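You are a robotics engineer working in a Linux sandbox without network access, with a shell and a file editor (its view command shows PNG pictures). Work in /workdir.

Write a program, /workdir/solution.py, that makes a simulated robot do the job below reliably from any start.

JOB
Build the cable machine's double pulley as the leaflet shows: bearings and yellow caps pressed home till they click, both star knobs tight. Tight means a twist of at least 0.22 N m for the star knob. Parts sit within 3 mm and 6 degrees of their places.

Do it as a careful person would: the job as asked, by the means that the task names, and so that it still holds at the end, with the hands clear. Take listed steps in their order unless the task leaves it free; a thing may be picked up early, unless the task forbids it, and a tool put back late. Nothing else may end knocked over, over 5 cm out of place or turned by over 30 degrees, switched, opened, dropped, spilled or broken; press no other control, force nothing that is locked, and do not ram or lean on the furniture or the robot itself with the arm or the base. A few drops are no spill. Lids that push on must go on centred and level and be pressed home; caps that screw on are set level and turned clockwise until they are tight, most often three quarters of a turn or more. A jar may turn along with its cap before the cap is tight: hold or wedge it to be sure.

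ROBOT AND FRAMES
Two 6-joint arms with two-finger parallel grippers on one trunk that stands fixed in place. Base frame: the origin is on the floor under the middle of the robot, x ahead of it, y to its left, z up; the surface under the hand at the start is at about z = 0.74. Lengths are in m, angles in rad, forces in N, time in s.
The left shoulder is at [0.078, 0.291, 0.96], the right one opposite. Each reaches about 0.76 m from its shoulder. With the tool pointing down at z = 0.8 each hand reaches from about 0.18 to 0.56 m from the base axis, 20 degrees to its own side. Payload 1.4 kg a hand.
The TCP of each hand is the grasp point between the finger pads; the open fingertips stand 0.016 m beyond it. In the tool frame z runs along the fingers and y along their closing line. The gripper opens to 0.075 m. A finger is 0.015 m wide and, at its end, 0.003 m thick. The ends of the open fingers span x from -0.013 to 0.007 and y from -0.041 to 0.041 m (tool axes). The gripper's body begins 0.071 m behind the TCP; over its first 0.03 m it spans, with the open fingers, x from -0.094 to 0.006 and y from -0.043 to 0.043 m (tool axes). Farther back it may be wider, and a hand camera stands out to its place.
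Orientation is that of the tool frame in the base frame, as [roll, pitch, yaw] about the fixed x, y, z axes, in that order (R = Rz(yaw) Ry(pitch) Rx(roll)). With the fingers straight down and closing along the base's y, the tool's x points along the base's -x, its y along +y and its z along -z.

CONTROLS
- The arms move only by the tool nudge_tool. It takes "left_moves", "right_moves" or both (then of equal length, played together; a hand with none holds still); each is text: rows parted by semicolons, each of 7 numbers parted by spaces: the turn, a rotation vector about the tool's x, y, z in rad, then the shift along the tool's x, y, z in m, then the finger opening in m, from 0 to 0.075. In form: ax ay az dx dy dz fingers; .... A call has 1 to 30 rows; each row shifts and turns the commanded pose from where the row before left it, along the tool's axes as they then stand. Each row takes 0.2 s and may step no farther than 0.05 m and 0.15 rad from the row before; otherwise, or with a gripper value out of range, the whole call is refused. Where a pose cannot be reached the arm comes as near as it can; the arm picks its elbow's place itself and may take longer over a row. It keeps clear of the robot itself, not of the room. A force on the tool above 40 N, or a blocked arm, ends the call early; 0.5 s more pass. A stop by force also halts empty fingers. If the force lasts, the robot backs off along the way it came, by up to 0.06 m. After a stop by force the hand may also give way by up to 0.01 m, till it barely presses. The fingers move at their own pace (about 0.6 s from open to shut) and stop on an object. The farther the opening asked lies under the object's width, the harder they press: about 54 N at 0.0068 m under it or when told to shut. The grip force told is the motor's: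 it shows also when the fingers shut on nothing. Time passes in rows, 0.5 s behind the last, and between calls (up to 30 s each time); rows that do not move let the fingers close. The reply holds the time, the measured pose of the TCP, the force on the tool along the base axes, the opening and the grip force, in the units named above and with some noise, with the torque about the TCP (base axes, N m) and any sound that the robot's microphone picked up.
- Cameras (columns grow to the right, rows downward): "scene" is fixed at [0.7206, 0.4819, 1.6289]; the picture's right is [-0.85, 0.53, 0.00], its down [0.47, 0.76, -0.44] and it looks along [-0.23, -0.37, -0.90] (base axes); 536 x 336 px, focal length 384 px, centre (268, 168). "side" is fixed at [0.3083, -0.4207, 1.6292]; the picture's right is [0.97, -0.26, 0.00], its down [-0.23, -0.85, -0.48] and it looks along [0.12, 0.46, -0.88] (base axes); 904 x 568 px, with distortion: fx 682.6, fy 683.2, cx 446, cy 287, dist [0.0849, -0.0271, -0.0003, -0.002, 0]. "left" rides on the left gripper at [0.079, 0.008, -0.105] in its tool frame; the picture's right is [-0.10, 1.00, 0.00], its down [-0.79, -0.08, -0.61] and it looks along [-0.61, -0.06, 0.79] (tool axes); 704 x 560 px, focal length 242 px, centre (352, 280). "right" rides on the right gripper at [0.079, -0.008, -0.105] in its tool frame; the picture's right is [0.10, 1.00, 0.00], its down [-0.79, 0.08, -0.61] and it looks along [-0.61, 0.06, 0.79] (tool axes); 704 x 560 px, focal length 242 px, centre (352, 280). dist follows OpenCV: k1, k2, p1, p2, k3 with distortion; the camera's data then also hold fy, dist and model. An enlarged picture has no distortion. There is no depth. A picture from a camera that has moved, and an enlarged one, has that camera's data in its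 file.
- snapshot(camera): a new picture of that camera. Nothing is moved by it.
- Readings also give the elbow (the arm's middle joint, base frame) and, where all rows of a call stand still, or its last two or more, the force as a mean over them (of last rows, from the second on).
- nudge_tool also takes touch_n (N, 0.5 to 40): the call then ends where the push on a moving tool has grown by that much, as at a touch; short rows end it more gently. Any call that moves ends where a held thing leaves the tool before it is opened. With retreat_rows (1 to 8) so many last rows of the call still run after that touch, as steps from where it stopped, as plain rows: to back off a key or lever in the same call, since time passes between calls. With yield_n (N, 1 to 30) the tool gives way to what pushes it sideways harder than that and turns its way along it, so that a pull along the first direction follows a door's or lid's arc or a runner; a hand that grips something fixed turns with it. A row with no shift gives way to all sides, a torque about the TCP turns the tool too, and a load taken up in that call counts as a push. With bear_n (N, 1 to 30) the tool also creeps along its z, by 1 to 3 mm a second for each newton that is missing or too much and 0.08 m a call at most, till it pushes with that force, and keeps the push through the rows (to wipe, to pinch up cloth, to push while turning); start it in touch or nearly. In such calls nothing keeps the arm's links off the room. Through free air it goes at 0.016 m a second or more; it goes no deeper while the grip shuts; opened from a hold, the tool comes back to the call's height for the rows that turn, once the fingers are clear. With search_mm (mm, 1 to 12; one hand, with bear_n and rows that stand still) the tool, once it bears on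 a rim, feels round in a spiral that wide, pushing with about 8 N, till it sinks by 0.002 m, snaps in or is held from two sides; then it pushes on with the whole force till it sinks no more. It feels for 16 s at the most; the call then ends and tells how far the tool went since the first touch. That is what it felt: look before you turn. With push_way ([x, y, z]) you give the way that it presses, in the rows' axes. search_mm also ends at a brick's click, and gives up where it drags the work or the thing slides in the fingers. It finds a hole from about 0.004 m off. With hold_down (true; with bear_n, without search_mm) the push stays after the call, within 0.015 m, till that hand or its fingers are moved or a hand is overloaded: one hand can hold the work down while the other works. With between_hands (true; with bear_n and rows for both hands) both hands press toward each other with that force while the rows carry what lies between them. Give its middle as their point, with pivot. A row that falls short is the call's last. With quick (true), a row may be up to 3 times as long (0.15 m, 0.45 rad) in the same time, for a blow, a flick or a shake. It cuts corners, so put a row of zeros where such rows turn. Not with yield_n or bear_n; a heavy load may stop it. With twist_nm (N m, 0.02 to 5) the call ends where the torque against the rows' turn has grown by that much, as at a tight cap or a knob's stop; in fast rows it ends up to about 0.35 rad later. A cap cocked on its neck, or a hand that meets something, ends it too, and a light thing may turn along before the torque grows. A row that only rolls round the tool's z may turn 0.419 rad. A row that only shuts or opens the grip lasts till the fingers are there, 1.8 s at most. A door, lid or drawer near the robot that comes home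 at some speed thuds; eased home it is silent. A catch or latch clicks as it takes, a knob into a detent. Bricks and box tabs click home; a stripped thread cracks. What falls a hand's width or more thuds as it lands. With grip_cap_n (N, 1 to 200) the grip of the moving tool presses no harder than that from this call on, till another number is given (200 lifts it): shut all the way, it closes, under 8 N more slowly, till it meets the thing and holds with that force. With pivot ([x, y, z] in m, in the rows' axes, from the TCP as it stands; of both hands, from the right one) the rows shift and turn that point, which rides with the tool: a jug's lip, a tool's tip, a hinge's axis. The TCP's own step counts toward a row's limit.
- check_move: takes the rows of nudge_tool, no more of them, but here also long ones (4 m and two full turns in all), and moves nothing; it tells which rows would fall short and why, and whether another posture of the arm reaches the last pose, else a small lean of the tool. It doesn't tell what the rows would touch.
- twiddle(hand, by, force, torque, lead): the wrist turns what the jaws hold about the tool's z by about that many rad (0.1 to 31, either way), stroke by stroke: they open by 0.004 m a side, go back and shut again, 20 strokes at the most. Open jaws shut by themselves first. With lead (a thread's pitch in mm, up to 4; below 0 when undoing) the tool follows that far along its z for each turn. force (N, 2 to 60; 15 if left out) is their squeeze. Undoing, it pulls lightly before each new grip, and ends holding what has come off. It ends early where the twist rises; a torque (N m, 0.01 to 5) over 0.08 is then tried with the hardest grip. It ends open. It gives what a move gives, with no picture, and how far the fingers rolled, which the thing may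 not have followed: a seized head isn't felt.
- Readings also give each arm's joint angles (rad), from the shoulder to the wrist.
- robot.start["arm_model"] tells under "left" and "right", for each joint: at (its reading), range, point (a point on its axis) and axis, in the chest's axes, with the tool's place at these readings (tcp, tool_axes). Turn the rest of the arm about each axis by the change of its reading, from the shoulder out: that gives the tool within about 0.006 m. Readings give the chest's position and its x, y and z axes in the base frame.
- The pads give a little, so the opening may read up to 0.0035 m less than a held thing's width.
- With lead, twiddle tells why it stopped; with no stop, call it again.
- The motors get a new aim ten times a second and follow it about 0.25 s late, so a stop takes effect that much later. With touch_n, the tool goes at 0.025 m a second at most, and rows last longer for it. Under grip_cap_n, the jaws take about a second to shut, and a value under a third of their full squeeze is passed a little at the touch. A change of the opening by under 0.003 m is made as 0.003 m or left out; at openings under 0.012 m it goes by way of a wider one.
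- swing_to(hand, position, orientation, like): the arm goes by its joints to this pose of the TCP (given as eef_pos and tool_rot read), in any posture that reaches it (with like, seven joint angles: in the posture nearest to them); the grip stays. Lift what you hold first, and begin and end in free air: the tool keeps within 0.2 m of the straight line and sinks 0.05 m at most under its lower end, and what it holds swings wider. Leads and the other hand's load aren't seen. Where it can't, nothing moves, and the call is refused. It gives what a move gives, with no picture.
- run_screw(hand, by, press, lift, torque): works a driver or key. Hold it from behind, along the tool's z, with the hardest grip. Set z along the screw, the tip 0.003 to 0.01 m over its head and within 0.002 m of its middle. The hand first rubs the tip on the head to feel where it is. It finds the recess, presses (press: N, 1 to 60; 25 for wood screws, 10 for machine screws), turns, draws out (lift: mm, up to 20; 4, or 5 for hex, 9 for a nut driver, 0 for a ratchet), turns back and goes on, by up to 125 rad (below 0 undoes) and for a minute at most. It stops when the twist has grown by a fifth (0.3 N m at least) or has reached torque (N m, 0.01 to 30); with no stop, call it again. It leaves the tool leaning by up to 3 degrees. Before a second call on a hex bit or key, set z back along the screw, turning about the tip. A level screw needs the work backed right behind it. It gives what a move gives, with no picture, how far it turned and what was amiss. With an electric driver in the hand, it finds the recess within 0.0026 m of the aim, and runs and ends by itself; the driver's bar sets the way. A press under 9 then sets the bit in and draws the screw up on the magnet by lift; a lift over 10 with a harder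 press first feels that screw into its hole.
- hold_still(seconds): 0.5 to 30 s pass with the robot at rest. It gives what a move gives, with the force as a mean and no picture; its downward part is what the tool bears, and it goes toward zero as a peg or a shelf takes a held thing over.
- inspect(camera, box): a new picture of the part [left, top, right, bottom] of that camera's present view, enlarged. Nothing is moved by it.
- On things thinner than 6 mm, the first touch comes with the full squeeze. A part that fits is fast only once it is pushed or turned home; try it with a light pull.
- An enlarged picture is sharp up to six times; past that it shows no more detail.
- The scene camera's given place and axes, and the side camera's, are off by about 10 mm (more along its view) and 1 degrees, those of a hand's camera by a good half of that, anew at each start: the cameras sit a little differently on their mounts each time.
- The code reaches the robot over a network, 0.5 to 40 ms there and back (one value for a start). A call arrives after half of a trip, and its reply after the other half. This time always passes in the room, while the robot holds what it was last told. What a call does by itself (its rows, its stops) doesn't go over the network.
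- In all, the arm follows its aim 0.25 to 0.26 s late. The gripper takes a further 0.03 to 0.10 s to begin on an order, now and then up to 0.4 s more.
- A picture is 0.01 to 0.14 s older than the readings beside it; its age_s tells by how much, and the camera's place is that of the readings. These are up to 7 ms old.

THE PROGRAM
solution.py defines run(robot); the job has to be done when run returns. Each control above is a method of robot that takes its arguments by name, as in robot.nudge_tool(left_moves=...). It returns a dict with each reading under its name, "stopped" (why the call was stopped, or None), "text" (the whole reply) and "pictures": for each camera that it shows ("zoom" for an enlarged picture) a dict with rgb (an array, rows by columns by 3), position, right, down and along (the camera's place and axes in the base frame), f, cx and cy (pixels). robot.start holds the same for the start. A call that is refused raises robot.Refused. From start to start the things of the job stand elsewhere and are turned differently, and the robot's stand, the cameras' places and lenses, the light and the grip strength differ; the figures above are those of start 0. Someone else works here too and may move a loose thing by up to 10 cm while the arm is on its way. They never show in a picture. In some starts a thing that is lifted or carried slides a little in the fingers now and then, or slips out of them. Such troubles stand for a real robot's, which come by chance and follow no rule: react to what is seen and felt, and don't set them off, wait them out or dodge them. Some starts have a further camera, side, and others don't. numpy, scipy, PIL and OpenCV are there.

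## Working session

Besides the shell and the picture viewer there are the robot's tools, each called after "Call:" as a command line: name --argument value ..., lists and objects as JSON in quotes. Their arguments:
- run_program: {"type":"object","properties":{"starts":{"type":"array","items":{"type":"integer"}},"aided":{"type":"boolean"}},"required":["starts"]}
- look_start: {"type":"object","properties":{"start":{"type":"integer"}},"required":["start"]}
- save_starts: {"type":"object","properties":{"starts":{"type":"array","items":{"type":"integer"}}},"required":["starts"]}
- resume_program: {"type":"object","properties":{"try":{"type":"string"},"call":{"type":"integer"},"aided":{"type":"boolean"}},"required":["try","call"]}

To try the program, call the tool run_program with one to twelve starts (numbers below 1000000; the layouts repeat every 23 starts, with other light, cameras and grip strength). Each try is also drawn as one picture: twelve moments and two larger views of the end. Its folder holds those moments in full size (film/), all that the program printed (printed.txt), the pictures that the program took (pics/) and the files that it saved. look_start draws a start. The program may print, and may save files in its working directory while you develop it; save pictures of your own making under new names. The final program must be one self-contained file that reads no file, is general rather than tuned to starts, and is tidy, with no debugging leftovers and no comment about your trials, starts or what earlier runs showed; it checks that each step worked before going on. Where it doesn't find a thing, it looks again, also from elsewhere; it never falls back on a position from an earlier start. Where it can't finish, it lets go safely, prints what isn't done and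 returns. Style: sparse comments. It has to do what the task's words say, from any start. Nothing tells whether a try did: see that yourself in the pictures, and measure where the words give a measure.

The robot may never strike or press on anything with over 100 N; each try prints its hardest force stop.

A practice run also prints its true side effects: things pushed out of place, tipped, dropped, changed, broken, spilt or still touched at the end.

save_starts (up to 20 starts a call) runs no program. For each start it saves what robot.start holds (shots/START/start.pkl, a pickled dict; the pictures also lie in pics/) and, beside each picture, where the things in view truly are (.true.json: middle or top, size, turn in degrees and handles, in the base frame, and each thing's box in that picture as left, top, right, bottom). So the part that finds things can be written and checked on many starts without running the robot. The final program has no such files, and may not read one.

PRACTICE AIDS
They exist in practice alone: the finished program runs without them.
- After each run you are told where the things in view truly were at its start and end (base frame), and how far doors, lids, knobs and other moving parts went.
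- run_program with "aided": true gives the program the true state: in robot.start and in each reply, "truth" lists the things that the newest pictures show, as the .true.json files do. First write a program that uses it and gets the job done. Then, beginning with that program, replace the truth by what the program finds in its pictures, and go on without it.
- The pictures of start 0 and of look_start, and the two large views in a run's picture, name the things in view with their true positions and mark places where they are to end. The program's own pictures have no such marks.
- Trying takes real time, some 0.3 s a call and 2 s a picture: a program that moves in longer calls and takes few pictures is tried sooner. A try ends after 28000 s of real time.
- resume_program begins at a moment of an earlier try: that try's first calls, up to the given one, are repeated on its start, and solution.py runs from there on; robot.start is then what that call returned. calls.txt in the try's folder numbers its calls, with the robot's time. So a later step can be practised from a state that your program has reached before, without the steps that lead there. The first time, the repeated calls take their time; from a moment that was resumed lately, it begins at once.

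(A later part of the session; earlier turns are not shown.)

```bash
cd /workdir/dev; sed -n 481,800p p5_job.py
```

```text
    @staticmethod
    def descend(grasp):
        before = grasp.arm.q
        for extra in (0.002, 0.005):
            if grasp.short() > 1.2 * MM and not grasp.arm.landed(before):
                grasp.arm.dip(grasp.short() + extra * (grasp.height < 1.5 * MM and grasp.tilt >= 0))
                log('short', f1(grasp.short()))

    def straddle(self, grasp):
        """Lowers the open fingers from just over a thing round it."""
        arm = grasp.arm
        arm.trim(self.raised(arm, grasp.tool(grasp.over), 0), TIP, 0, 1.5 * MM * arm.coarseness(), 4 * MM)
        arm.follow(arm.straight(arm.tool(arm.poised(grasp.tool(), 0.004)), 0.006))
        if arm.trim(grasp.tool(), TIP, 0.004, 0.8 * MM * arm.coarseness(), 1.8 * MM):
            self.descend(grasp)

    def grip_by_holes(self, grasp):
        """Grips the cover by its axle holes, which leave the fingertips little room."""
        arm = grasp.arm
        for _ in range(4):
            arm.follow(arm.straight(arm.tool(arm.poised(grasp.tool(), 0.01)), 0.006), free=False)
            for _ in range(3):
                with suppress(Unseen):
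                    self.see_thing(arm, grasp.thing, 0.006, 1.4)
                before = arm.q
                arm.trim(grasp.tool(), TIP, 0.008, 0.5 * MM * arm.coarseness() ** 0.5, 1.8 * MM)
                if abs(arm.q[0] - before[0]) < 0.002 and norm((arm.tool() - arm.tool(before))[:3, 3]) < 0.004:
                    break
            self.descend(grasp)
            if grasp.short() > 1.2 * MM:
                arm.feel(0.008, 0.014)
            with suppress(Failed):
                return self.grip(grasp)
        raise Failed('the fingertips do not find the holes of the cover')

    @staticmethod
    def grip(grasp):
        arm, thing, kind = grasp.arm, grasp.thing, grasp.thing.kind
        log('at', f1(apply(inv(thing.T) @ arm.tool(), TIP)))
        arm.relax()
        arm.set_opening(grasp.width - (0.008 if kind.weight > 2 else 0.006))
        log('grip w %.1f f %.0f' % (arm.width * 1e3, arm.grip))
        if abs(arm.width - grasp.width + 0.001) > 0.0035 or arm.grip < 6:
            arm.set_opening(grasp.gape)
            raise Failed(f'the {kind.name} is not between the fingers')
        arm.load, arm.in_hand, arm.held_width = thing, inv(arm.tool()) @ thing.T, arm.width
        arm.in_hand[1, 3], arm.weight = 0, kind.weight

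    @staticmethod
    def let_go(arm, gap=0.012):
        arm.weight = 0.0
        arm.relax()
        arm.set_opening(min(OPEN, arm.width + gap))
        arm.load = None

    def put_down(self, arm, T):
        """Sets the load on the table at the pose T."""
        thing = arm.load
        log('PUT', thing.kind.name, f1(T[:3, 3]), heading(T))
        goal = T @ inv(arm.in_hand)
        self.travel(arm, shifted(goal, 0.02 * UP))
        arm.follow(arm.straight(shifted(goal, 0.004 * UP), 0.005), free=False)
        arm.dip(apply(arm.tool(), TIP)[2] - apply(goal, TIP)[2] + 0.006)
        T = arm.tool() @ arm.in_hand
        log('down', f1(T[:3, 3]), 'w %.1f' % (arm.width * 1e3))
        thing.T, thing.propped = on_table(*T[:2, 3], heading(T)), False
        self.let_go(arm)
        if thing is not self.plate:
            self.loose.append(thing)
        self.lift(arm)

    def free_places(self, thing, yaws, room):
        """Poses on the table at which the thing would have room on all sides."""
        others = cKDTree(self.obstacles(thing)[:, :2])
        outline = np.unique(thing.kind.points * [1, 1, 0], axis=0)[::3]
        top = cv2.morphologyEx(np.uint8(self.table_top), cv2.MORPH_CLOSE, np.ones((7, 7), np.uint8))
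        inland = cv2.distanceTransform(top, cv2.DIST_L2, 5) * Ground.CELL
        for x in np.arange(-0.01, 0.62, 0.025):
            for y in np.arange(-0.8, 0.81, 0.025):
                for yaw in yaws if off_deck(np.array([x, y])) > 0.06 else ():
                    P = apply(on_table(x, y, yaw), outline)
                    if inland[Ground.cell(P)].min() > 0.025 and others.query(P[:, :2])[0].min() > room:
                        yield on_table(x, y, yaw)

    def carry(self, thing, grasps, places):
        """Moves a thing by one of the grasps to one of the places, given as (effort, pose), the least first; gives the arm."""
        obstacles, best, way = self.obstacles(thing), np.inf, None
        turns = (0, np.pi) if thing.kind in SLABS else np.radians(np.arange(0, 360, 20))
        for effort, T in places:
            hopeful = [(effort + cost, grasp) for cost, grasp in grasps if effort + cost + 0.6 < best]
            if not hopeful:
                break
            for (cost, grasp), yaw in product(hopeful, turns):
                total = cost + grasp.landing().cost(obstacles, T @ pose(rz(yaw)))
                if total < best:
                    best, way = total, (grasp, T @ pose(rz(yaw)))
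        if way is None:
            raise Failed(f'there is no way to move the {thing.kind.name}')
        grasp, T = way
        self.pick(grasp)
        self.put_down(grasp.arm, grasp.set_down(T))
        return grasp.arm

    def bring(self, thing, workers, away_from=None):
        """Puts a thing down where one of the workers can take it well, or else clears away the part that bars it."""
        if min(norm((thing.T[:3, 3] - at)[:2]) for at in SHOULDER.values()) > 0.62:
            self.look_closely(thing)
        grasps = sum((self.grasps(arm, thing, FAR_TILTS)[:6] for arm in self.arms), [])
        for other in () if grasps or away_from else self.loose:
            beside = 0 < norm((other.T - thing.T)[:2, 3]) < 0.2
            if beside and any(self.grasps(arm, thing, FAR_TILTS, ignoring=other) for arm in self.arms):
                return self.bring(other, workers, thing)
        is_cover = thing.kind is COVER
        if is_cover and not (grasps or thing.propped):
            return self.draw_out(thing)
        obstacles = self.obstacles(thing)

        def effort(T):
            stretch = min(abs(norm((T[:3, 3] - SHOULDER[arm.side])[:2]) - 0.43) for arm in workers)
            return 10 * stretch + 3 * norm(T[:3, 3] - thing.T[:3, 3])

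        def handy(T):
            if away_from and norm((T - away_from.T)[:2, 3]) < 0.18 + thing.kind.radius:
                return False
            return any(Grasp(arm, thing, yaw, WORK_TILTS[0]).cost(obstacles, T) < 0.8 for arm in workers
                       for yaw in ((0, np.pi) if is_cover else [bearing_from(arm.side, T[:3, 3])]))

        places = sorted(self.free_places(thing, np.radians(np.arange(0, 180, 22.5)) if is_cover else [0], 0.03), key=effort)
        return self.carry(thing, grasps, ((effort(T), T) for T in places if handy(T)))

    def way_out(self, cover):
        """The shortest free slide of the cover to where it can be gripped, and a hook for it."""
        obstacles = self.obstacles(cover)
        hooks = [Hook(arm, cover, yaw, tilt) for arm in self.arms
                 for yaw in np.radians(np.arange(0, 360, 15)) for tilt in np.radians([20, 30, 40])]
        hooks = [(hook.cost(obstacles) + self.whim(), hook) for hook in hooks]

        def gaps(shift):
            local = apply(inv(shifted(cover.T, shift)), obstacles)
            return (np.abs(local[:, :2]) - [HALF_LENGTH, HALF_WIDTH]).max(1)

        least = np.minimum(gaps(np.zeros(3)), 0.01) - 0.002
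        for shift in sorted(squares(0.15, 0.015), key=norm):
            T = shifted(cover.T, shift)
            if (norm(shift) > 0.02 and gaps(shift).min() > 0.015 and off_deck(apply(T, COVER.points)).min() > 0.01
                    and all((gaps(s * shift) > least).all() for s in (0.25, 0.5, 0.75))
                    and any(Grasp(arm, cover, yaw, WORK_TILTS[0]).cost(obstacles, T) < 1 for arm in self.arms for yaw in (0, np.pi))):
                options = [(cost + hook.cost(obstacles, T), hook) for cost, hook in hooks if cost < np.inf]
                cost, hook = min(options, key=lambda option: option[0], default=(np.inf, None))
                if cost < np.inf:
                    return shift, hook
        raise Failed('there is no way to move the cover plate')

    def draw_out(self, cover):
        """Slides the cover away from things that leave the fingers no room round it; gives the arm."""
        shift, hook = self.way_out(cover)
        log('DRAW', f1(shift))
        arm = hook.arm
        self.reach_for(hook)
        self.straddle(hook)
        arm.bear(6)
        start, way = arm.tool(), shift / norm(shift)
        for pull in (2, 4, 6, 8):
            if (arm.tool() - start)[:3, 3] @ way < norm(shift) - 0.005:
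                arm.push_along(arm.straight(shifted(start, shift), 0.004), pull * way - 6 * UP)
                log('drawn', f1((arm.tool() - start)[:3, 3]), arm.wrench[3:])
        arm.relax()
        cover.T = on_table(*(arm.tool() - start + cover.T)[:2, 3], heading(cover.T))
        self.lift(arm)
        return arm

    def set_aside(self, arm):
        """Puts the load down on a free place nearby."""
        self.lift(arm)
        held, obstacles = arm.tool() @ arm.in_hand, self.obstacles(arm.load)
        places = self.free_places(arm.load, heading(held) + np.radians([0, -30, 30, -60, 60]), 0.03)
        for T in sorted(places, key=lambda T: norm(change(T, held) * [0, 0, 0.1, 1, 1, 0])):
            goal = T @ inv(arm.in_hand)
            reached = all(arm.solve(shifted(goal, h * UP), 0.1) is not None for h in (0, 0.1))
            if reached and clearance(goal, arm.width + 0.012, obstacles) > 0.012:
                return self.put_down(arm, T)
        raise Failed(f'there is no place for the {arm.load.kind.name}')

    def free_hands(self):
        """Lets go of whatever is held, safely, and lifts the hands clear."""
        for arm in self.arms:
            if arm.load and not arm.holds():
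                arm.load, arm.weight = None, 0.0
            if arm.load and self.fresh:
                self.let_go(arm)
            elif arm.load:
                self.set_aside(arm)
            self.lift(arm)

    # ------------------------------------------------------------ the work place

    @staticmethod
    def serves(arm, T):
        """Whether an arm can work on all posts of the plate at T."""
        def fits(x, yaw, height):
            tool = gripping(apply(T, [x, 0, height]), heading(T) + yaw, WORK_TILTS[0])
            return arm.solve(tool, 0.15) is not None and deck_room(tool) > 0.008
        return any(all(fits(x, yaw, height) for x in POSTS[::2] for height in (0.1, 0.005)) for yaw in (0, np.pi))

    def set_up(self):
        """Stands the axle plate where the arms can best work on it."""
        if self.mounted or self.threading or all(self.serves(arm, self.plate.T) for arm in self.arms):
            return
        reach = {arm: [norm((thing.T[:3, 3] - SHOULDER[arm.side])[:2]) < 0.56 for thing in self.loose] for arm in self.arms}

        def effort(T):
            workers = [arm for arm in self.arms if norm((T[:3, 3] - SHOULDER[arm.side])[:2]) < 0.53 and self.serves(arm, T)]
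            if not workers:
                return np.inf
            far = np.sum(~np.any([reach[arm] for arm in workers], axis=0))
            stretch = max(abs(norm((T[:3, 3] - SHOULDER[arm.side])[:2]) - 0.38) for arm in workers)
            return far + 10 * stretch + 2 * norm(T[:3, 3] - self.plate.T[:3, 3]) + 20 * max(0.0, 0.13 - off_deck(T[:3, 3]))

        places = [(effort(T), T) for T in self.free_places(self.plate, np.radians(np.arange(0, 180, 15)), 0.022)]
        log('stations', len(places), sorted(round(e, 2) for e, _ in places)[:5], 'now', effort(self.plate.T))
        places = sorted((place for place in places if place[0] < effort(self.plate.T) - 1), key=lambda place: place[0])
        if places:
            grasps = sum((self.grasps(arm, self.plate, FAR_TILTS)[:12] for arm in self.arms), [])
            self.plate_under_way = True
            self.see_plate(self.carry(self.plate, grasps, places), doubt=0.02)
            self.plate_under_way = False

    def find_fallen(self, view):
        """The axle plate, however it lies, or None; parts that it has pushed aside are added to the known ones."""
        ground, known = Ground(view), [thing for thing in self.loose if thing.kind is COVER] + self.fixtures
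        matches = ground.slabs(fallen_shape, 0, PLATE_TOP, known, rolls=(0, -0.2, 0.2, -0.4, 0.4, -1.75, 1.75, -1.97, 1.97))
        if not matches:
            return None
        fallen = Thing(FALLEN, max(matches, key=Match.merit).T)
        fallen.T[:3, 3] = view.along_ray(fallen.T[:3, 3], fallen.T[2, 3] - fallen.points()[:, 2].min())
        self.loose += [fallen] + ground.small_things({kind: kind.count for kind in Ground.LOOKS}, self.loose + [fallen] + self.fixtures, 0.6)
        with suppress(Unseen):
            self.look_closely(fallen)
            return fallen
        self.loose.remove(fallen)
        return None

    def right_plate(self):
        """Lays the axle plate flat again where it has slipped and come to lean on something or to lie on its side."""
        self.plate, self.loose = None, [thing for thing in self.loose if thing.kind is not FALLEN]
        fallen = self.find_fallen(self.scene_view()) or next(filter(None, map(self.find_fallen, self.hand_views())), None)
        if fallen and apply(fallen.T, sheet(0))[:, 2].max() > TABLE + 0.007:
            grasps = sum((self.grasps(arm, fallen, FAR_TILTS)[:12] for arm in self.usable_arms()), [])
            places = [(5 * norm((T - fallen.T)[:2, 3]), T) for T in self.free_places(fallen, np.radians(np.arange(0, 180, 30)), 0.03)]
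            self.carry(fallen, grasps, sorted(places, key=lambda place: place[0]))

    # ------------------------------------------------------------ mounting

    def post_yaw(self, arm, kind, x, seat, tilt):
        """The best heading of the hand at a post, from the plate's long axis, as (cost, yaw)."""
        heights = seat + kind.grip_height, AXLE_TOP + kind.grip_height + 0.02
        openings = kind.width, min(OPEN, kind.width + 0.012)
        obstacles, options = self.obstacles(), [(np.inf, 0)]
        local = apply(inv(self.plate.T), obstacles) - [x, 0, 0]
        beside = norm(local[:, :2]) > (kind.radius + 0.001 if self.fresh else 0.006)
        obstacles = obstacles[beside & (local[:, 2] > heights[0] + (0.01 if kind is BEARING else 0.002))]
        for swing in (0,) if kind is COVER else np.radians([0, -8, 8, -16, 16, -25, 25, -40, 40, -55, 55, -70, 70, 90]):
            for yaw in (swing, swing + np.pi):
                poses = [gripping(apply(self.plate.T, [x, 0, h]), heading(self.plate.T) + yaw, tilt) for h in heights]
                joints = [arm.solve(T, 0.08) for T in poses]
                if all(q is not None for q in joints):
                    room = min(clearance(T, opening, obstacles) for T in poses for opening in openings)
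                    if room > 0.002:
                        cost = 0.3 * abs(joints[0][5]) + 0.5 * abs(swing) + (abs(swing) > 0.5) + 100 * max(0.0, 0.012 - room)
                        options.append((cost + 0.7 * strain(joints[1]) + 0.5 * self.whim(), yaw))
        return min(options)

    def fetch(self, kind, x, seat):
        """Picks up a part of this kind with an arm that can mount it."""
        for _ in range(6):
            at_post = {(arm, tilt): self.post_yaw(arm, kind, x, seat, tilt)[0] for arm in self.arms for tilt in WORK_TILTS}
            workers = [arm for arm in self.arms if at_post[arm, WORK_TILTS[0]] < np.inf]
            things = [thing for thing in self.loose if thing.kind is kind]
            if not workers or not things:
                break
            options = [(cost + at_post[arm, grasp.tilt] + 0.1 * self.parked(arm), grasp) for arm in workers
                       for thing in things for cost, grasp in self.grasps(arm, thing, WORK_TILTS, True)]
            cost, grasp = min(options, key=lambda option: option[0], default=(np.inf, None))
            with suppress(Displaced):
                if cost < np.inf:
                    self.pick(grasp)
                    return grasp.arm
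                self.bring(min(things, key=lambda thing: norm(thing.T[:3, 3] - self.plate.T[:3, 3])), workers)
        raise Failed(f'no {kind.name} can be fetched')

    def over_post(self, arm, place, yaw):
        """The tool pose that holds the load upright with its underside at a place on the plate."""
        R = facing(heading(self.plate.T) + yaw, np.arcsin(-arm.in_hand[0, 2]))
        R = turn(np.cross(R @ arm.in_hand[:3, 2], self.plate.T[:3, 2])) @ R
        if arm.load.kind is COVER:
            R = rz(wrap(heading(self.plate.T) - heading(R @ arm.in_hand[:3, :3]), np.pi)) @ R
        return pose(R, apply(self.plate.T, place) - R @ arm.in_hand[:3, 3])

    def base(self, arm):
        """The load's underside in the plate's axes."""
        return apply(inv(self.plate.T) @ arm.tool(), arm.in_hand[:3, 3])

    def way_in(self, arm, top, yaw):
        """The cover hides the posts, so it comes in from beside them: from the open table if the arm has room there."""
        def room(aside):
            T = self.over_post(arm, top + aside + 0.025 * UP, yaw)
            q = arm.solve(T, 0.02)
            spare = -1 if q is None else min(deck_room(shifted(T, -0.02 * UP)), 0.04 * (q[2] - 0.5), 0.026)
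            return spare, off_deck(T[:3, 3])

        return max(np.array([[0, 0.055, 0], [0, -0.055, 0]]), key=room)

    def align(self, arm, top, offset, yaw, aside):
        """Poises the load just over the top of a post."""
        is_cover, gap, point = arm.load.kind is COVER, 2.5 * MM, arm.in_hand[:3, 3]
        if is_cover:
            arm.follow(arm.straight(self.over_post(arm, top + aside + 0.012 * UP, yaw), 0.01))
            arm.follow(arm.straight(self.over_post(arm, top + 0.8 * aside + 0.008 * UP, yaw), 0.005))
            self.see_plate(arm, None, 1.4)
            arm.follow(arm.straight(self.over_post(arm, top + 0.007 * UP, yaw), 0.01))
```

```bash
cd /workdir/dev; sed -n 801,1080p p5_job.py; cat t38.py; cat e8.py
```

```text
        arm.follow(arm.straight(arm.tool(arm.poised(self.over_post(arm, top + offset, yaw), gap + 0.001)), 0.008))
        for _ in range(3):
            if not is_cover:
                self.see_plate(arm, apply(self.plate.T, top - 0.015 * UP))
            before = apply(arm.tool(), point)
            arm.trim(self.over_post(arm, top + offset, yaw), point, gap, 0.4 * MM, 1.5 * MM, 0.006 if is_cover else 1)
            if is_cover or norm(apply(arm.tool(), point) - before) < 0.002:
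                break
        log('aligned', f1(offset), f1(arm.miss(self.over_post(arm, top + offset, yaw), point, gap)[0]), f1(self.base(arm) - top))

    def enter(self, arm, top):
        """Lowers the poised load and feels for the post; tells whether it has gone on."""
        arm.dip(self.base(arm)[2] - top[2] + 0.0045)
        log('dipped', f1(self.base(arm) - top))
        for sway in (0.006, 0.016, 0.028):
            if self.base(arm)[2] > top[2] - 0.0035 and norm((self.base(arm) - top)[:2]) < 0.004:
                arm.feel(0.005, sway, 0.03 * (arm.load.kind is COVER))
                log('felt', f1(self.base(arm) - top), arm.wrench[3:])
        return self.base(arm)[2] < top[2] - 0.0035 and norm((self.base(arm) - top)[:2]) < 0.0055

    def thread(self, arm, x, seat):
        """Lowers the load over the post at x; gives the hand's heading."""
        kind = arm.load.kind
        self.lift(arm)
        self.see_load(arm, 0.7 * MM)
        cost, yaw = self.post_yaw(arm, kind, x, seat, np.arcsin(-arm.in_hand[0, 2]))
        log('THREAD', kind.name, x, 'cost %.2f yaw %.0f' % (cost, np.degrees(yaw)), f1(arm.in_hand[:3, 3]), f1(arm.in_hand[:3, 2]))
        if cost == np.inf:
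            raise Failed(f'the {kind.name} lies badly in the fingers')
        top = np.array([x, 0, AXLE_TOP if x in AXLES or kind is COVER else POST_TOP])
        aside = self.way_in(arm, top, yaw) if kind is COVER else 0
        self.threading = True
        self.travel(arm, self.over_post(arm, top + aside + 0.025 * UP, yaw))
        view = self.see_plate(arm, apply(self.plate.T, top - 0.02 * UP), 1.6 if kind is COVER else 2.2)
        self.see_load(arm)
        if kind is not COVER:
            top = self.see_post(view, x)
        way = 0
        for probe in ((0, 0), (1.5, 0), (0, 0), (-1.5, 0), (0, 1.8), (0, -1.8), (3, 0)):
            self.align(arm, top, rz(yaw) @ [way * probe[0], probe[1], -0.4] * MM, yaw, aside)
            if self.enter(arm, top):
                break
            # A part that seems to be stopped above the post is farther from the camera than it looks.
            high = self.base(arm)[2] - top[2]
            way = way or (-1 if high > 0 else 1)
            log('blocked', f1(self.base(arm) - top))
            arm.follow(arm.straight(shifted(arm.tool(), (0.008 + max(0.0, -high)) * UP), 0.004), free=False)
            self.see_load(arm)
        else:
            raise Failed(f'the {kind.name} does not go on its post')
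        self.fresh = [Thing(kind, pose(p=(x, 0, seat)))]
        self.sink(arm, top, seat, yaw)
        return yaw

    def sink(self, arm, top, seat, yaw):
        """Slides the load down its post as far as it goes freely, and leaves it there."""
        kind = arm.load.kind
        while True:
            height = self.base(arm)[2]
            goal = max(seat - 0.002, height - (0.007 if kind in (KNOB, CAP) or height > top[2] - 0.008 else 0.02))
            arm.follow(arm.straight(self.over_post(arm, [*top[:2], goal], yaw), 0.005), free=False)
            log('sunk', f1(self.base(arm) - [*top[:2], seat]), arm.wrench[3:])
            if kind not in (KNOB, CAP) and seat + 0.005 < self.base(arm)[2] > height - 0.002:
                arm.feel(0.005, 0.016, 0.04 * (kind is COVER))
                log('felt', f1(self.base(arm) - [*top[:2], seat]), arm.wrench[3:])
            if self.base(arm)[2] < seat + 0.0015 or self.base(arm)[2] > height - 0.002:
                break
        self.calibration.plate_moved(self.plate.T, 0.002, 0.02)
        self.let_go(arm)
        self.lift(arm)

    def hover(self, kind, x, seat):
        """Brings an empty hand over a post; gives the arm and its heading."""
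        options = [(*self.post_yaw(arm, kind, x, seat, WORK_TILTS[0]), arm) for arm in self.arms]
        cost, yaw, arm = min(options, key=lambda option: option[0] + 0.3 * self.parked(option[2]))
        if cost == np.inf:
            raise Failed(f'no arm reaches the post of the {kind.name}')
        if not arm.calibrated:
            self.calibrate(arm)
        over = gripping(apply(self.plate.T, [x, 0, 0.09]), heading(self.plate.T) + yaw, WORK_TILTS[0])
        self.travel(arm, over, min(OPEN, kind.width + 0.012))
        return arm, yaw

    def push_down(self, arm, x, seat, yaw):
        """Takes hold of a part that is stuck on its post and works it down."""
        part = self.stack()[-1]
        grasp = Grasp(arm, part, yaw, WORK_TILTS[0])
        arm.follow(arm.straight(grasp.tool(grasp.over)), grasp.gape)
        self.straddle(grasp)
        self.grip(grasp)
        self.sink(arm, np.array([x, 0, AXLE_TOP]), seat, yaw)

    def clicked(self):
        return sum(arm.clicks for arm in self.arms) > self.clicks

    def press(self, arm, x, yaw):
        """Presses the part on a post down with the fingertips till it clicks."""
        part = self.fresh[0]
        top = part.T[2, 3] + part.kind.height

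        def at(height):
            return gripping(apply(self.plate.T, [x, 0, height]), heading(self.plate.T) + yaw, WORK_TILTS[0], 0)

        arm.follow(arm.straight(at(max(top + 0.01, AXLE_TOP + 0.005))), 0.019 if part.kind is BEARING else 0.0)
        self.see_plate(arm, apply(self.plate.T, [x, 0, 0.04]))
        if part.kind is BEARING:
            arm.trim(at(AXLE_TOP + 0.005), TIP, 0, 1.5 * MM, 4 * MM)
        arm.follow(arm.straight(arm.tool(arm.poised(at(top), 0.004)), 0.008))
        arm.trim(at(top), TIP, 0.004, 0.7 * MM, 2 * MM)
        arm.dip(apply(arm.tool(), TIP)[2] - apply(at(top), TIP)[2] + 0.002)
        try:
            for force in (8, 15, 21, 26, 30, 33):
                arm.bear(force)
                log('press', force, f1(apply(inv(self.plate.T) @ arm.tool(), TIP) - [x, 0, top]), arm.wrench[3:], self.clicked())
                if self.clicked():
                    break
        except Stopped:
            pass
        arm.relax()
        self.lift(arm)

    # ------------------------------------------------------------ tightening the knobs

    def best_stroke(self, x):
        """The arm and tilt with the widest range of headings round the axle at x, and that range."""
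        place = apply(self.plate.T, [x, 0, 0.044 + KNOB.grip_height])
        obstacles = self.obstacles()
        obstacles = obstacles[(obstacles[:, 2] > TABLE + 0.06) & (norm(obstacles[:, :2] - place[:2]) > 0.03)]
        options = []
        for arm in self.arms:
            for tilt in np.radians([6, 12, 20, 27]):
                stroke, handicap = [], 0.4 * self.parked(arm) + self.whim()
                for yaw in bearing_from(arm.side, place) + np.radians(np.arange(-120, 121, 5)):
                    poses = [gripping(place + h * UP, yaw, tilt) for h in (0, 0.04)]
                    q = arm.solve(poses[0])
                    free = all(arm.solve(T, 0.1) is not None and clearance(T, 0.056, obstacles) > 0.005 for T in poses)
                    if free and q[2] > 0.8 and off_deck(apply(poses[0], HEEL)).min() > 0.04:
                        stroke.append((yaw, strain(q)))
                        worth = min(yaw - stroke[0][0], 3.3) - 2 * np.mean(stroke, axis=0)[1] - 0.1 * abs(q[5])
                        options.append((worth - handicap, arm, tilt, stroke[0][0], yaw))
                    else:
                        stroke = []
        _, arm, tilt, low, high = max(options, key=lambda option: option[0], default=(0, None, 0, 0, 0))
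        if high - low < LOBE + 0.1:
            raise Failed('no arm can turn the star knob')
        return arm, tilt, low, high

    @staticmethod
    def twist(arm, axle, angle, force):
        """Turns the knob in the hand clockwise while bearing on it, and steers it back to where its axle stood."""
        T = arm.tool()
        knob = pose(p=apply(T, arm.in_hand[:3, 3]))
        back = np.clip((axle - knob[:3, 3]) * [1, 1, 0], -0.008, 0.008)
        path = [arm.need(shifted(knob, s * back) @ pose(rz(-s * angle)) @ inv(knob) @ T)
                for s in np.linspace(0, 1, 3 + int(angle / 0.085))[1:]]
        arm.push_along(path, -force * UP)
        turned = -change(arm.tool(), T)[2]
        if turned < angle - 0.08 and arm.wrench[2] < 0.6:
            # The robot has held the command back, which the reply does not tell.
            arm.aim, arm.aim_known = arm.aim + arm.q - path[-1], False
        return turned

    def screw(self, x, seat):
        """Turns the knob on the axle at x down, stroke by stroke, till it is tight."""
        arm, tilt, low, high = self.best_stroke(x)
        log('SCREW', arm.side, np.degrees([tilt, low, high]))
        if not arm.calibrated:
            self.calibrate(arm)
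        twist, snug, firm, now, axle = 0.0, 0.0, 0.0, None, None

        def tight():
            return twist >= TIGHT or firm > 0.25

        for _ in range(70):
            knob = self.stack()[-1]
            start = high - (high - heading(knob.T)) % LOBE
            grasp = Grasp(arm, knob, start - heading(knob.T), tilt)
            if now is None:
                self.travel(arm, grasp.tool(grasp.over + 0.005), 0.056)
            else:
                arm.follow([arm.need(gripping(knob.T[:3, 3] + UP * (grasp.height + MM), yaw, tilt))
                            for yaw in np.linspace(now, start, 3 + int(abs(start - now) / 0.12))[1:]])
            proud = self.height_on_post(arm, KNOB, x, seat)
            knob.T = self.stack()[-1].T
            grasp.yaw = start - heading(knob.T) - wrap(start - heading(knob.T), LOBE)
            if now is None:
                axle = knob.T[:3, 3]
                self.straddle(grasp)
            else:
                arm.trim(grasp.tool(MM), TIP, 0, 0.8 * MM, 2 * MM)
                if grasp.short() > 3.2 * MM:
                    arm.dip(grasp.short() - MM)
            self.grip(grasp)
            now = start
            while now > low + 0.05 and arm.aim_known and not tight() and snug < 1.3:
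                angle, force = (0.11, 20) if twist > 0.1 else (0.2, 12) if proud < 1.5 * MM else (0.6, 4)
                angle = min(angle, now - low)
                turned = self.twist(arm, axle, angle, force)
                now, proud = now - turned, proud - PITCH * turned / (2 * np.pi)
                arm.torques.append(arm.wrench[2])
                twist = arm.wrench[2] - min(0.16, np.median(arm.torques))
                snug, firm = (snug + turned) * (twist > 0.1), firm + turned * (twist > 0.8 * TIGHT)
                log('  twist %.3f of %.3f: %.2f' % (turned, angle, twist), arm.wrench, f1(self.base(arm) - [x, 0, seat]))
            self.let_go(arm, 0.018)
            left = arm.tool() @ arm.in_hand
            self.plate.T = shifted(self.plate.T, (left[:3, 3] - apply(self.plate.T, [x, 0, 0])) * [1, 1, 0])
            self.calibration.plate_moved(self.plate.T, 0.003, 0.03)
            self.fresh = [Thing(KNOB, pose(rz(heading(left) - heading(self.plate.T)), (x, 0, seat + max(0.0, proud))))]
            if tight() or snug >= 1.3:
                break
            if not arm.aim_known:
                low, now = min(now + 0.1, high - LOBE - 0.1), None
        self.lift(arm)
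        if not tight() or self.height_on_post(arm, KNOB, x, seat) > 1.5 * MM:
            raise Failed('the star knob is not tight')

    # ------------------------------------------------------------ the steps

    def mount(self, kind, x, seat):
        """Does one step of the leaflet, or the rest of it."""
        proud = None
        if self.threading:
            arm, yaw = self.hover(kind, x, seat)
            proud = self.see_mounted(arm, kind, x, seat)
            if proud is None and self.missing()[kind]:
                raise Failed(f'the {kind.name} is neither on its post nor on the table')
        if proud is None:
            self.threading = False
            arm = self.fetch(kind, x, seat)
            yaw = self.thread(arm, x, seat)
            proud = self.height_on_post(arm, kind, x, seat)
        if kind is KNOB:
            self.screw(x, seat)
        elif kind in (BEARING, CAP):
            for _ in range(2):
                if not self.clicked():
                    self.press(arm, x, yaw)
                    proud = self.height_on_post(arm, kind, x, seat)
            if proud > (2.5 * MM if self.clicked() else 0.5 * MM):
                self.clicks = sum(arm.clicks for arm in self.arms)
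                raise Failed(f'the {kind.name} has not clicked home')
        elif proud > 3 * MM:
            self.push_down(arm, x, seat, yaw)
            if self.height_on_post(arm, kind, x, seat) > 3 * MM:
                raise Failed(f'the {kind.name} is stuck on its post')
        self.mounted.append(Thing(kind, pose(self.fresh[0].T[:3, :3], (x, 0, seat))))
        self.fresh, self.threading, self.clicks = [], False, sum(arm.clicks for arm in self.arms)

    def build(self):
        self.free_hands()
        if self.plate_under_way:
            self.right_plate()
        self.survey()
        self.plate_under_way = False
        self.set_up()
        for step in STEPS[len(self.mounted):]:
            checkpoint(self)
            self.mount(*step)

    def finish(self):
        self.free_hands()
        for arm in self.arms:
            self.park(arm)


def work(job, robot):
    while len(job.mounted) < len(STEPS) and job.setbacks[len(job.mounted)] < 8:
        try:
            job.build()
        except (Failed, robot.Refused) as reason:
            log('FAILED', reason, [f.name for f in traceback.extract_tb(reason.__traceback__)][2:])
            print('Setback:', reason)
            job.setbacks[len(job.mounted)] += 3 if isinstance(reason, Lost) else 1
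    try:
        job.finish()
    except (Failed, robot.Refused) as reason:
        print('The hands are not parked:', reason)
    left = Counter(kind.name for kind, _, _ in STEPS[len(job.mounted):])
    print('Not mounted: ' + ', '.join(f'{n} x {name}' for name, n in left.items()) if left else 'The double pulley is built.')
from cp import *
run='031_start429';L=pickle.load(open(f'/workdir/runs/{run}/log.pkl','rb'))
ims=[]
T0=on_table(.3468,.0587,-1.2,.027)@pose(rx(2.0))
for n in (8,16,38,46,68,76):
    v,p=pic(run,n,L);v.hand=p['fits'][0]['hand'] if p['fits'] else None
    m=locate(v,fallen_shape,turned(T0,.11,.025),squares(.04,.002),.002,[.1,.1]+ROUGH[2:])
    print(n,m.quality,m.count,f1(m.T[:3,3]))
    im=draw(v,fallen_shape,m.T,crop=True);ims.append(cv2.resize(im,(420,420)))
cv2.imwrite('/tmp/a.png',np.vstack([np.hstack(ims[:3]),np.hstack(ims[3:])]))
DONE,UNTIL=11,12
def run(robot):
  pictures={c:robot.snapshot(camera=c)['pictures'][c] for c in ('scene','left','right')}
  start=dict(robot.hold_still(seconds=.5),pictures=pictures)
  robot=Counting(robot);robot.start=start
  try:
    job=Job(robot)
    job.mounted=[Thing(k,pose(p=(x,0,s))) for k,x,s in STEPS[:DONE]]
    if DONE: job.fixtures=[Thing(BLOCKS,on_table(.605,.099,1.6))]
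    if DONE: job.plate=Thing(PLATE,on_table(.316,-.072,np.radians(-106)))
    job.setbacks[DONE]=5;job.whim=lambda:0
    globals()['checkpoint']=lambda job:None
    _m=Job.mount
    def m(s,*a):
        if len(s.mounted)>=UNTIL: s.finish();raise KeyError('enough')
        _m(s,*a)
    Job.mount=m
    work(job,robot)
  except Exception:
    log('CRASH',traceback.format_exc()[-1200:]);print('CRASH')
  finally: dump()
```

```bash
cd /workdir/dev; sed -n 1,150p p2_vision.py; cat lib.py | head -60; ls ../runs/031_start429 ../runs/031_start429/film
```

```text
# ---------------------------------------------------------------- edge models
# An edge sample is a row: point, tangent, outward normal, and how the colour differs inside from outside.
# A shape gives its edge samples as seen from an eye, and the solids that hide what lies behind them.

ANY, LIGHT, DARK = (0, 0, 0), (1, 0, 0), (-1, 0, 0)
RED, LIT_RED, ORANGE = (0, 1, 0), (0.7, 0.7, 0), (0, 0.7, 0.7)
YELLOW, BLUE, BLEACHED = (0, 0, 1), (-0.6, -0.5, -0.6), (0.5, -0.6, -0.6)


def line(a, b, normal, colour, n):
    a, b = np.array(a, float), np.array(b, float)
    points = a + (b - a) * (np.arange(n)[:, None] + 0.5) / n
    return np.c_[points, np.tile(np.r_[(b - a) / norm(b - a), normal, colour], (n, 1))]


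def rim(eye, r, z, colour, n=32, chamfer=0.0, sense=1, x=0.0, lobe=0.0):
    """A circular edge; of a chamfer, the outermost edge that the eye sees."""
    a = (np.arange(n) + 0.5) * 2 * np.pi / n
    radial, along = np.c_[np.cos(a), np.sin(a), 0 * a], np.c_[-np.sin(a), np.cos(a), 0 * a]
    radius = (r + lobe * np.cos(6 * a))[:, None]
    points = [x, 0, z] + radius * radial
    tangent = radius * along - 6 * lobe * np.sin(6 * a)[:, None] * radial
    seen = np.sum((sense * radial + UP) * (eye - points), axis=1) > 0
    points -= chamfer * np.where(seen[:, None], UP, sense * radial)
    return np.c_[points, tangent / norm(tangent)[:, None], sense * radial, np.tile(colour, (n, 1))]


def flanks(eye, r, z0, z1, colour, n, x=0.0):
    toward = np.arctan2(eye[1], eye[0] - x)
    spread = np.arccos(min(1.0, r / (np.hypot(eye[0] - x, eye[1]) + 1e-9)))
    normals = [np.array([np.cos(a), np.sin(a), 0]) for a in (toward - spread, toward + spread)]
    return np.vstack([line([x, 0, z0] + r * out, [x, 0, z1] + r * out, out, colour, n) for out in normals])


def tube(bore, r, z0, z1, chamfer=0.0, x=0.0, lobe=0.0):
    def contains(P, margin):
        hit = (P[..., 2] > z0 - margin) & (P[..., 2] < z1 + margin) & (np.abs(P[..., 1]) < r + lobe + margin)
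        dx, dy, z = (P[hit] - [x, 0, 0]).T
        cut = np.maximum(0, z - z1 + chamfer) - margin
        radius = np.hypot(dx, dy)
        hit[hit] = (radius < r - cut + (lobe and lobe * np.cos(6 * np.arctan2(dy, dx)))) & ((radius > bore + cut) | (bore == 0))
        return hit
    return [contains]


def board(thick, holes):
    def contains(P, margin):
        hit = (np.abs(P - [0, 0, thick / 2]) < np.array([HALF_LENGTH, HALF_WIDTH, thick / 2]) + margin).all(-1)
        for x, r in holes:
            hit[hit] = np.hypot(P[hit][:, 0] - x, P[hit][:, 1]) > r - margin
        return hit
    return [contains]


def slab(eye, thick, n):
    corners = np.array([[1, 1], [-1, 1], [-1, -1], [1, -1]]) * [HALF_LENGTH, HALF_WIDTH]
    edges = []
    for i, count in enumerate((n, n // 2, n, n // 2)):
        a, b = corners[i], corners[(i + 1) % 4]
        normal = np.r_[(a + b) / norm(a + b), 0]
        near = (eye[:2] - a) @ normal[:2] > 0
        edges.append(line([*a, thick], [*b, thick], normal, LIT_RED if near else RED, count))
        if near:
            edges.append(line([*a, 0], [*b, 0], normal, RED, count // 2))
    return edges


HALF_LENGTH, HALF_WIDTH = 92 * MM, 27.85 * MM
AXLES, POSTS = (-41 * MM, 41 * MM), (-81 * MM, 0.0, 81 * MM)
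AXLE_TOP, POST_TOP, PLATE_TOP, COVER_SEAT = 59.4 * MM, 54.4 * MM, 3.95 * MM, 39 * MM


def post_shape(x):
    r, top, chamfer = (4.87 * MM, AXLE_TOP, 0.94 * MM) if x in AXLES else (3.87 * MM, POST_TOP, 1.25 * MM)
    return lambda eye: ([flanks(eye, r, 0.01, top - 0.003, ANY, 12, x), rim(eye, r - chamfer, top, ANY, 20, x=x),
                         rim(eye, r, top - chamfer, ANY, 16, x=x)], tube(0, r, 0, top, chamfer, x))


def plate_shape(eye):
    posts = [post_shape(x)(eye) for x in POSTS + AXLES]
    return slab(eye, PLATE_TOP, 44) + sum((edges for edges, _ in posts), []), sum((solids for _, solids in posts), [])


def fallen_shape(eye):
    """The axle plate where it may be seen from below, so that it hides its posts."""
    edges, solids = plate_shape(eye)
    return edges, solids + board(PLATE_TOP, ())


def cover_shape(eye):
    holes = [(x, 5.5 * MM) for x in AXLES] + [(x, 4.5 * MM) for x in POSTS]
    return slab(eye, 5 * MM, 44) + [rim(eye, r, 5 * MM, LIT_RED, 20, 0.3 * MM, -1, x) for x, r in holes], board(5 * MM, holes)


def spacer_shape(eye):
    r, bore, top = 9.5 * MM, 5.34 * MM, 8 * MM
    return ([rim(eye, r, top, ANY, 48, 0.72 * MM), rim(eye, bore, top, LIGHT, 32, MM, -1), rim(eye, r, 0.4 * MM, ANY, 32)],
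            tube(bore, r, 0, top, MM))


def bearing_shape(eye):
    r, bore, top, seal = 15 * MM, 5.42 * MM, 9 * MM, 8.96 * MM
    return ([rim(eye, 12.5 * MM, seal, ORANGE, 56), rim(eye, 8.16 * MM, seal, ORANGE, 36, sense=-1),
             rim(eye, r, top, ANY, 24, 0.9 * MM), rim(eye, bore, top, ANY, 16, MM, -1)], tube(bore, r, 0, top, 0.9 * MM))


def sheave_shape(eye):
    r, pocket, bore, top, floor = 29 * MM, 15.39 * MM, 5.38 * MM, 18 * MM, 8.87 * MM
    return ([rim(eye, r, top, DARK, 56, 1.1 * MM), rim(eye, r, 0.86 * MM, DARK, 48),
             rim(eye, pocket, top, ANY, 36, 0.87 * MM, -1), rim(eye, 15 * MM, floor, LIGHT, 36),
             rim(eye, bore, floor, ANY, 20, sense=-1)], tube(pocket, r, 0, top, 1.1 * MM) + tube(bore, r, 0, floor))


def sleeve_shape(eye):
    r, bore, top = 8 * MM, 4.36 * MM, 35 * MM
    return ([rim(eye, r, top, ANY, 36, 0.89 * MM), rim(eye, bore, top, LIGHT, 24, 1.06 * MM, -1),
             rim(eye, r, 0.3 * MM, BLUE, 36), flanks(eye, r, 1 * MM, 33 * MM, BLUE, 16)], tube(bore, r, 0, top, 0.89 * MM))


def cap_shape(eye):
    return ([rim(eye, 6.9 * MM, 13.7 * MM, ANY, 36), rim(eye, 7.5 * MM, 0.35 * MM, YELLOW, 56),
             flanks(eye, 7.5 * MM, 1 * MM, 13 * MM, YELLOW, 12)], tube(0, 7.5 * MM, 0, 13.7 * MM, 0.6 * MM))


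def knob_shape(eye):
    r, lobe, hub, under, top = 18.06 * MM, 1.78 * MM, 11.42 * MM, 12.64 * MM, 24 * MM
    return ([rim(eye, 16.8 * MM, top, ANY, 72, lobe=1.61 * MM), rim(eye, r, under, DARK, 72, lobe=lobe),
             rim(eye, hub, 0, DARK, 24)], tube(0, r, under, top, 1.56 * MM, lobe=lobe) + tube(0, hub, 0, under))


LEAFLET_TOP = np.array([0.15, 0, 0.259])


def leaflet_shape(_eye):
    side = np.array([0, 0.208, 0])
    return [line(-side, side, (-0.5, 0, -0.87), BLEACHED, 60)] + [
        line(s * side, s * side + LEAFLET_TOP, (0, s, 0), ANY, 30) for s in (-1, 1)], []


def finger_shape(opening):
    def shape(_eye):
        edges = []
        for s in (-1, 1):
            for a, b, normal, n in (((6.23, 2.99, 14), (6.12, 6.32, -4), (0, s, 0), 14),
                                    ((6.2, 7.03, -10), (6.23, 14.54, -28), (0, s, 0), 14),
                                    ((5.92, 1.2, 16), (5.92, 2.2, 16), (0, 0, 1), 5),
                                    ((4, 0, 15.54), (-4, 0, 15.5), (0, -s, 0), 10),
                                    ((-6.78, 0, 13.5), (-23.48, 0.1, -6), (0, -s, 0), 14)):
import pickle,glob,json,sys,time
for _f in ('p1_core','p2_vision','p3_arm','p4_table','p5_job'):
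    import os
    if os.path.exists(f'/workdir/dev/{_f}.py'): exec(compile(open(f'/workdir/dev/{_f}.py').read(),_f,'exec'))
np.set_printoptions(precision=4,suppress=True,linewidth=170)
def draw(v,shape,T,name=None,crop=False,im=None):
    im=np.ascontiguousarray(v.rgb[:,:,::-1]).copy() if im is None else im
    P,u,n,c=v.edges(shape,T)
    if len(P):
        at,s=v.peaks(u,n,c,3);ok=((s>.3)&(np.abs(at)<max(1,.0002*v.scale(T[:3,3])))).any(1)
        for p,w in zip(u,ok): cv2.circle(im,tuple(np.int32(p*16)),14,(0,255,0) if w else (255,0,255),-1,cv2.LINE_AA,4)
        if crop:
            c=u.mean(0);r=int(np.abs(u-c).max()*1.3)+5;im=cv2.getRectSubPix(im,(2*r,2*r),tuple(c))
    if name: cv2.imwrite(name,im)
    return im
def f1(v,k=1e3): return '['+' '.join('%.1f'%x for x in np.ravel(v)*k)+']'
VERB=[0]
def log(*a):
    if VERB[0]: print(*a)
KINDS={k.name:k for k in(SPACER,SHEAVE,BEARING,SLEEVE,KNOB,CAP,COVER,PLATE)}
def pic(run,n,L=None):
    L=L or pickle.load(open(f'/workdir/runs/{run}/log.pkl','rb'))
    p=L['PICS'][n];return View(dict(rgb=cv2.imread(f'/workdir/runs/{run}/v{n:03d}.jpg')[:,:,::-1],f=p['f'],cx=p['centre'][0]+.5,cy=p['centre'][1]+.5),p['T']),p
../runs/031_start429:
calls.txt
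film
film.png
log.pkl
out.txt
pics
printed.txt
solution.py
v000.jpg
v001.jpg
v002.jpg
v003.jpg
v004.jpg
v005.jpg
v006.jpg
v007.jpg
v008.jpg
v009.jpg
v010.jpg
v011.jpg
v012.jpg
v013.jpg
v014.jpg
v015.jpg
v016.jpg
v017.jpg
v018.jpg
v019.jpg
v020.jpg
v021.jpg
v022.jpg
v023.jpg
v024.jpg
v025.jpg
v026.jpg
v027.jpg
v028.jpg
v029.jpg
v030.jpg
v031.jpg
v032.jpg
v033.jpg
v034.jpg
v035.jpg
v036.jpg
v037.jpg
v038.jpg
v039.jpg
v040.jpg
v041.jpg
v042.jpg
v043.jpg
v044.jpg
v045.jpg
v046.jpg
v047.jpg
v048.jpg
v049.jpg
v050.jpg
v051.jpg
v052.jpg
v053.jpg
v054.jpg
v055.jpg
v056.jpg
v057.jpg
v058.jpg
v059.jpg
v060.jpg
v061.jpg
v062.jpg
v063.jpg
v064.jpg
v065.jpg
v066.jpg
v067.jpg
v068.jpg
v069.jpg
v070.jpg
v071.jpg
v072.jpg
v073.jpg
v074.jpg
v075.jpg
v076.jpg
v077.jpg
v078.jpg
v079.jpg
v080.jpg
v081.jpg
v082.jpg
v083.jpg
v084.jpg
v085.jpg
v086.jpg
v087.jpg
v088.jpg
v089.jpg
v090.jpg
v091.jpg
v092.jpg
v093.jpg
v094.jpg
v095.jpg
v096.jpg
v097.jpg
v098.jpg
v099.jpg
v100.jpg
v101.jpg
v102.jpg
v103.jpg
v104.jpg
v105.jpg
v106.jpg
v107.jpg
v108.jpg
v109.jpg
v110.jpg
v111.jpg
v112.jpg
v113.jpg
v114.jpg
v115.jpg
v116.jpg
v117.jpg
v118.jpg
v119.jpg
v120.jpg
v121.jpg
v122.jpg
v123.jpg
v124.jpg
v125.jpg
v126.jpg
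v127.jpg
v128.jpg
v129.jpg
v130.jpg
v131.jpg
v132.jpg
v133.jpg
v134.jpg
v135.jpg
v136.jpg
v137.jpg
v138.jpg
v139.jpg
v140.jpg
v141.jpg
v142.jpg
v143.jpg
v144.jpg
v145.jpg
v146.jpg
v147.jpg
v148.jpg
v149.jpg
v150.jpg
v151.jpg
v152.jpg
v153.jpg
v154.jpg
v155.jpg
v156.jpg
v157.jpg
v158.jpg
v159.jpg
v160.jpg
v161.jpg
v162.jpg
v163.jpg
v164.jpg
v165.jpg
v166.jpg
v167.jpg
v168.jpg
v169.jpg
v170.jpg
v171.jpg
v172.jpg
v173.jpg
v174.jpg
v175.jpg
v176.jpg
v177.jpg
v178.jpg
v179.jpg
v180.jpg
v181.jpg
v182.jpg
v183.jpg
v184.jpg
v185.jpg
v186.jpg
v187.jpg
v188.jpg
v189.jpg
v190.jpg
v191.jpg
v192.jpg
v193.jpg
v194.jpg
v195.jpg
v196.jpg
v197.jpg
v198.jpg
v199.jpg
v200.jpg
v201.jpg
v202.jpg
v203.jpg
v204.jpg
v205.jpg
v206.jpg
v207.jpg
v208.jpg
v209.jpg
v210.jpg
v211.jpg
v212.jpg
v213.jpg
v214.jpg
v215.jpg
v216.jpg
v217.jpg
v218.jpg
v219.jpg
v220.jpg
v221.jpg
v222.jpg
v223.jpg
v224.jpg
v225.jpg
v226.jpg
v227.jpg
v228.jpg
v229.jpg
v230.jpg
v231.jpg
v232.jpg
v233.jpg
v234.jpg
v235.jpg
v236.jpg
v237.jpg
v238.jpg
v239.jpg
v240.jpg
v241.jpg
v242.jpg
v243.jpg
v244.jpg
v245.jpg
v246.jpg
v247.jpg
v248.jpg
v249.jpg
v250.jpg
v251.jpg
v252.jpg
v253.jpg
v254.jpg
v255.jpg
v256.jpg
v257.jpg
v258.jpg
v259.jpg
v260.jpg
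v261.jpg
v262.jpg
v263.jpg
v264.jpg
v265.jpg
v266.jpg
v267.jpg
v268.jpg
v269.jpg
v270.jpg
v271.jpg
v272.jpg
v273.jpg
v274.jpg
v275.jpg
v276.jpg
v277.jpg
v278.jpg
v279.jpg
v280.jpg
v281.jpg
v282.jpg
v283.jpg
v284.jpg
v285.jpg
v286.jpg
v287.jpg
v288.jpg
v289.jpg
v290.jpg
v291.jpg
v292.jpg
v293.jpg
v294.jpg
v295.jpg
v296.jpg
v297.jpg
v298.jpg
v299.jpg
v300.jpg
v301.jpg
v302.jpg
v303.jpg
v304.jpg
v305.jpg
v306.jpg
v307.jpg
v308.jpg
v309.jpg
v310.jpg
v311.jpg
v312.jpg
v313.jpg
v314.jpg
v315.jpg
v316.jpg
v317.jpg
v318.jpg
v319.jpg
v320.jpg
v321.jpg
v322.jpg
v323.jpg
v324.jpg
v325.jpg
v326.jpg
v327.jpg
v328.jpg
v329.jpg
v330.jpg
v331.jpg
v332.jpg
v333.jpg
v334.jpg
v335.jpg
v336.jpg
v337.jpg
v338.jpg
v339.jpg
v340.jpg
v341.jpg
v342.jpg
v343.jpg
v344.jpg
v345.jpg
v346.jpg
v347.jpg
v348.jpg
v349.jpg
v350.jpg
v351.jpg
v352.jpg
v353.jpg
v354.jpg
v355.jpg
v356.jpg
v357.jpg
v358.jpg
v359.jpg
v360.jpg
v361.jpg
v362.jpg
v363.jpg
v364.jpg
v365.jpg
v366.jpg
v367.jpg
v368.jpg
v369.jpg
v370.jpg
v371.jpg
v372.jpg
v373.jpg
v374.jpg
v375.jpg
v376.jpg
v377.jpg
v378.jpg
v379.jpg
v380.jpg
v381.jpg
v382.jpg
v383.jpg
v384.jpg
v385.jpg
v386.jpg
v387.jpg
v388.jpg
v389.jpg
v390.jpg
v391.jpg
v392.jpg
v393.jpg
v394.jpg
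v395.jpg
v396.jpg
v397.jpg
v398.jpg
v399.jpg
v400.jpg
v401.jpg
v402.jpg
v403.jpg
v404.jpg
v405.jpg
v406.jpg
v407.jpg
v408.jpg
v409.jpg
v410.jpg
v411.jpg
v412.jpg
v413.jpg
v414.jpg
v415.jpg
v416.jpg
v417.jpg
v418.jpg
v419.jpg
v420.jpg
v421.jpg
v422.jpg
v423.jpg
v424.jpg
v425.jpg
v426.jpg
v427.jpg
v428.jpg
v429.jpg
v430.jpg
v431.jpg
v432.jpg
v433.jpg
v434.jpg
v435.jpg
v436.jpg
v437.jpg
v438.jpg
v439.jpg
v440.jpg
v441.jpg
v442.jpg
v443.jpg
v444.jpg
v445.jpg
v446.jpg
v447.jpg
v448.jpg
v449.jpg
v450.jpg
v451.jpg
v452.jpg
v453.jpg
v454.jpg
v455.jpg
v456.jpg
v457.jpg
v458.jpg
v459.jpg
v460.jpg
v461.jpg
v462.jpg
v463.jpg
v464.jpg
v465.jpg
v466.jpg
v467.jpg
v468.jpg
v469.jpg
v470.jpg
v471.jpg
v472.jpg
v473.jpg
v474.jpg
v475.jpg
v476.jpg
v477.jpg
v478.jpg
v479.jpg
v480.jpg
v481.jpg
v482.jpg
v483.jpg
v484.jpg
v485.jpg
v486.jpg
v487.jpg
v488.jpg
v489.jpg
v490.jpg
v491.jpg
v492.jpg
v493.jpg
v494.jpg
v495.jpg
v496.jpg
v497.jpg
v498.jpg
v499.jpg
v500.jpg
v501.jpg
v502.jpg
v503.jpg
v504.jpg
v505.jpg
v506.jpg
v507.jpg
v508.jpg
v509.jpg
v510.jpg
v511.jpg
v512.jpg
v513.jpg
v514.jpg
v515.jpg
v516.jpg
v517.jpg
v518.jpg
v519.jpg
v520.jpg
v521.jpg
v522.jpg
v523.jpg
v524.jpg
v525.jpg
v526.jpg
v527.jpg
v528.jpg
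v529.jpg
v530.jpg
v531.jpg
v532.jpg
v533.jpg
v534.jpg
v535.jpg
v536.jpg
v537.jpg
v538.jpg
v539.jpg

../runs/031_start429/film:
00_0s.png
01_106s.png
02_369s.png
03_799s.png
04_1624s.png
05_2277s.png
06_3123s.png
07_4318s.png
08_5932s.png
09_6929s.png
10_8115s.png
11_9107s.png
```

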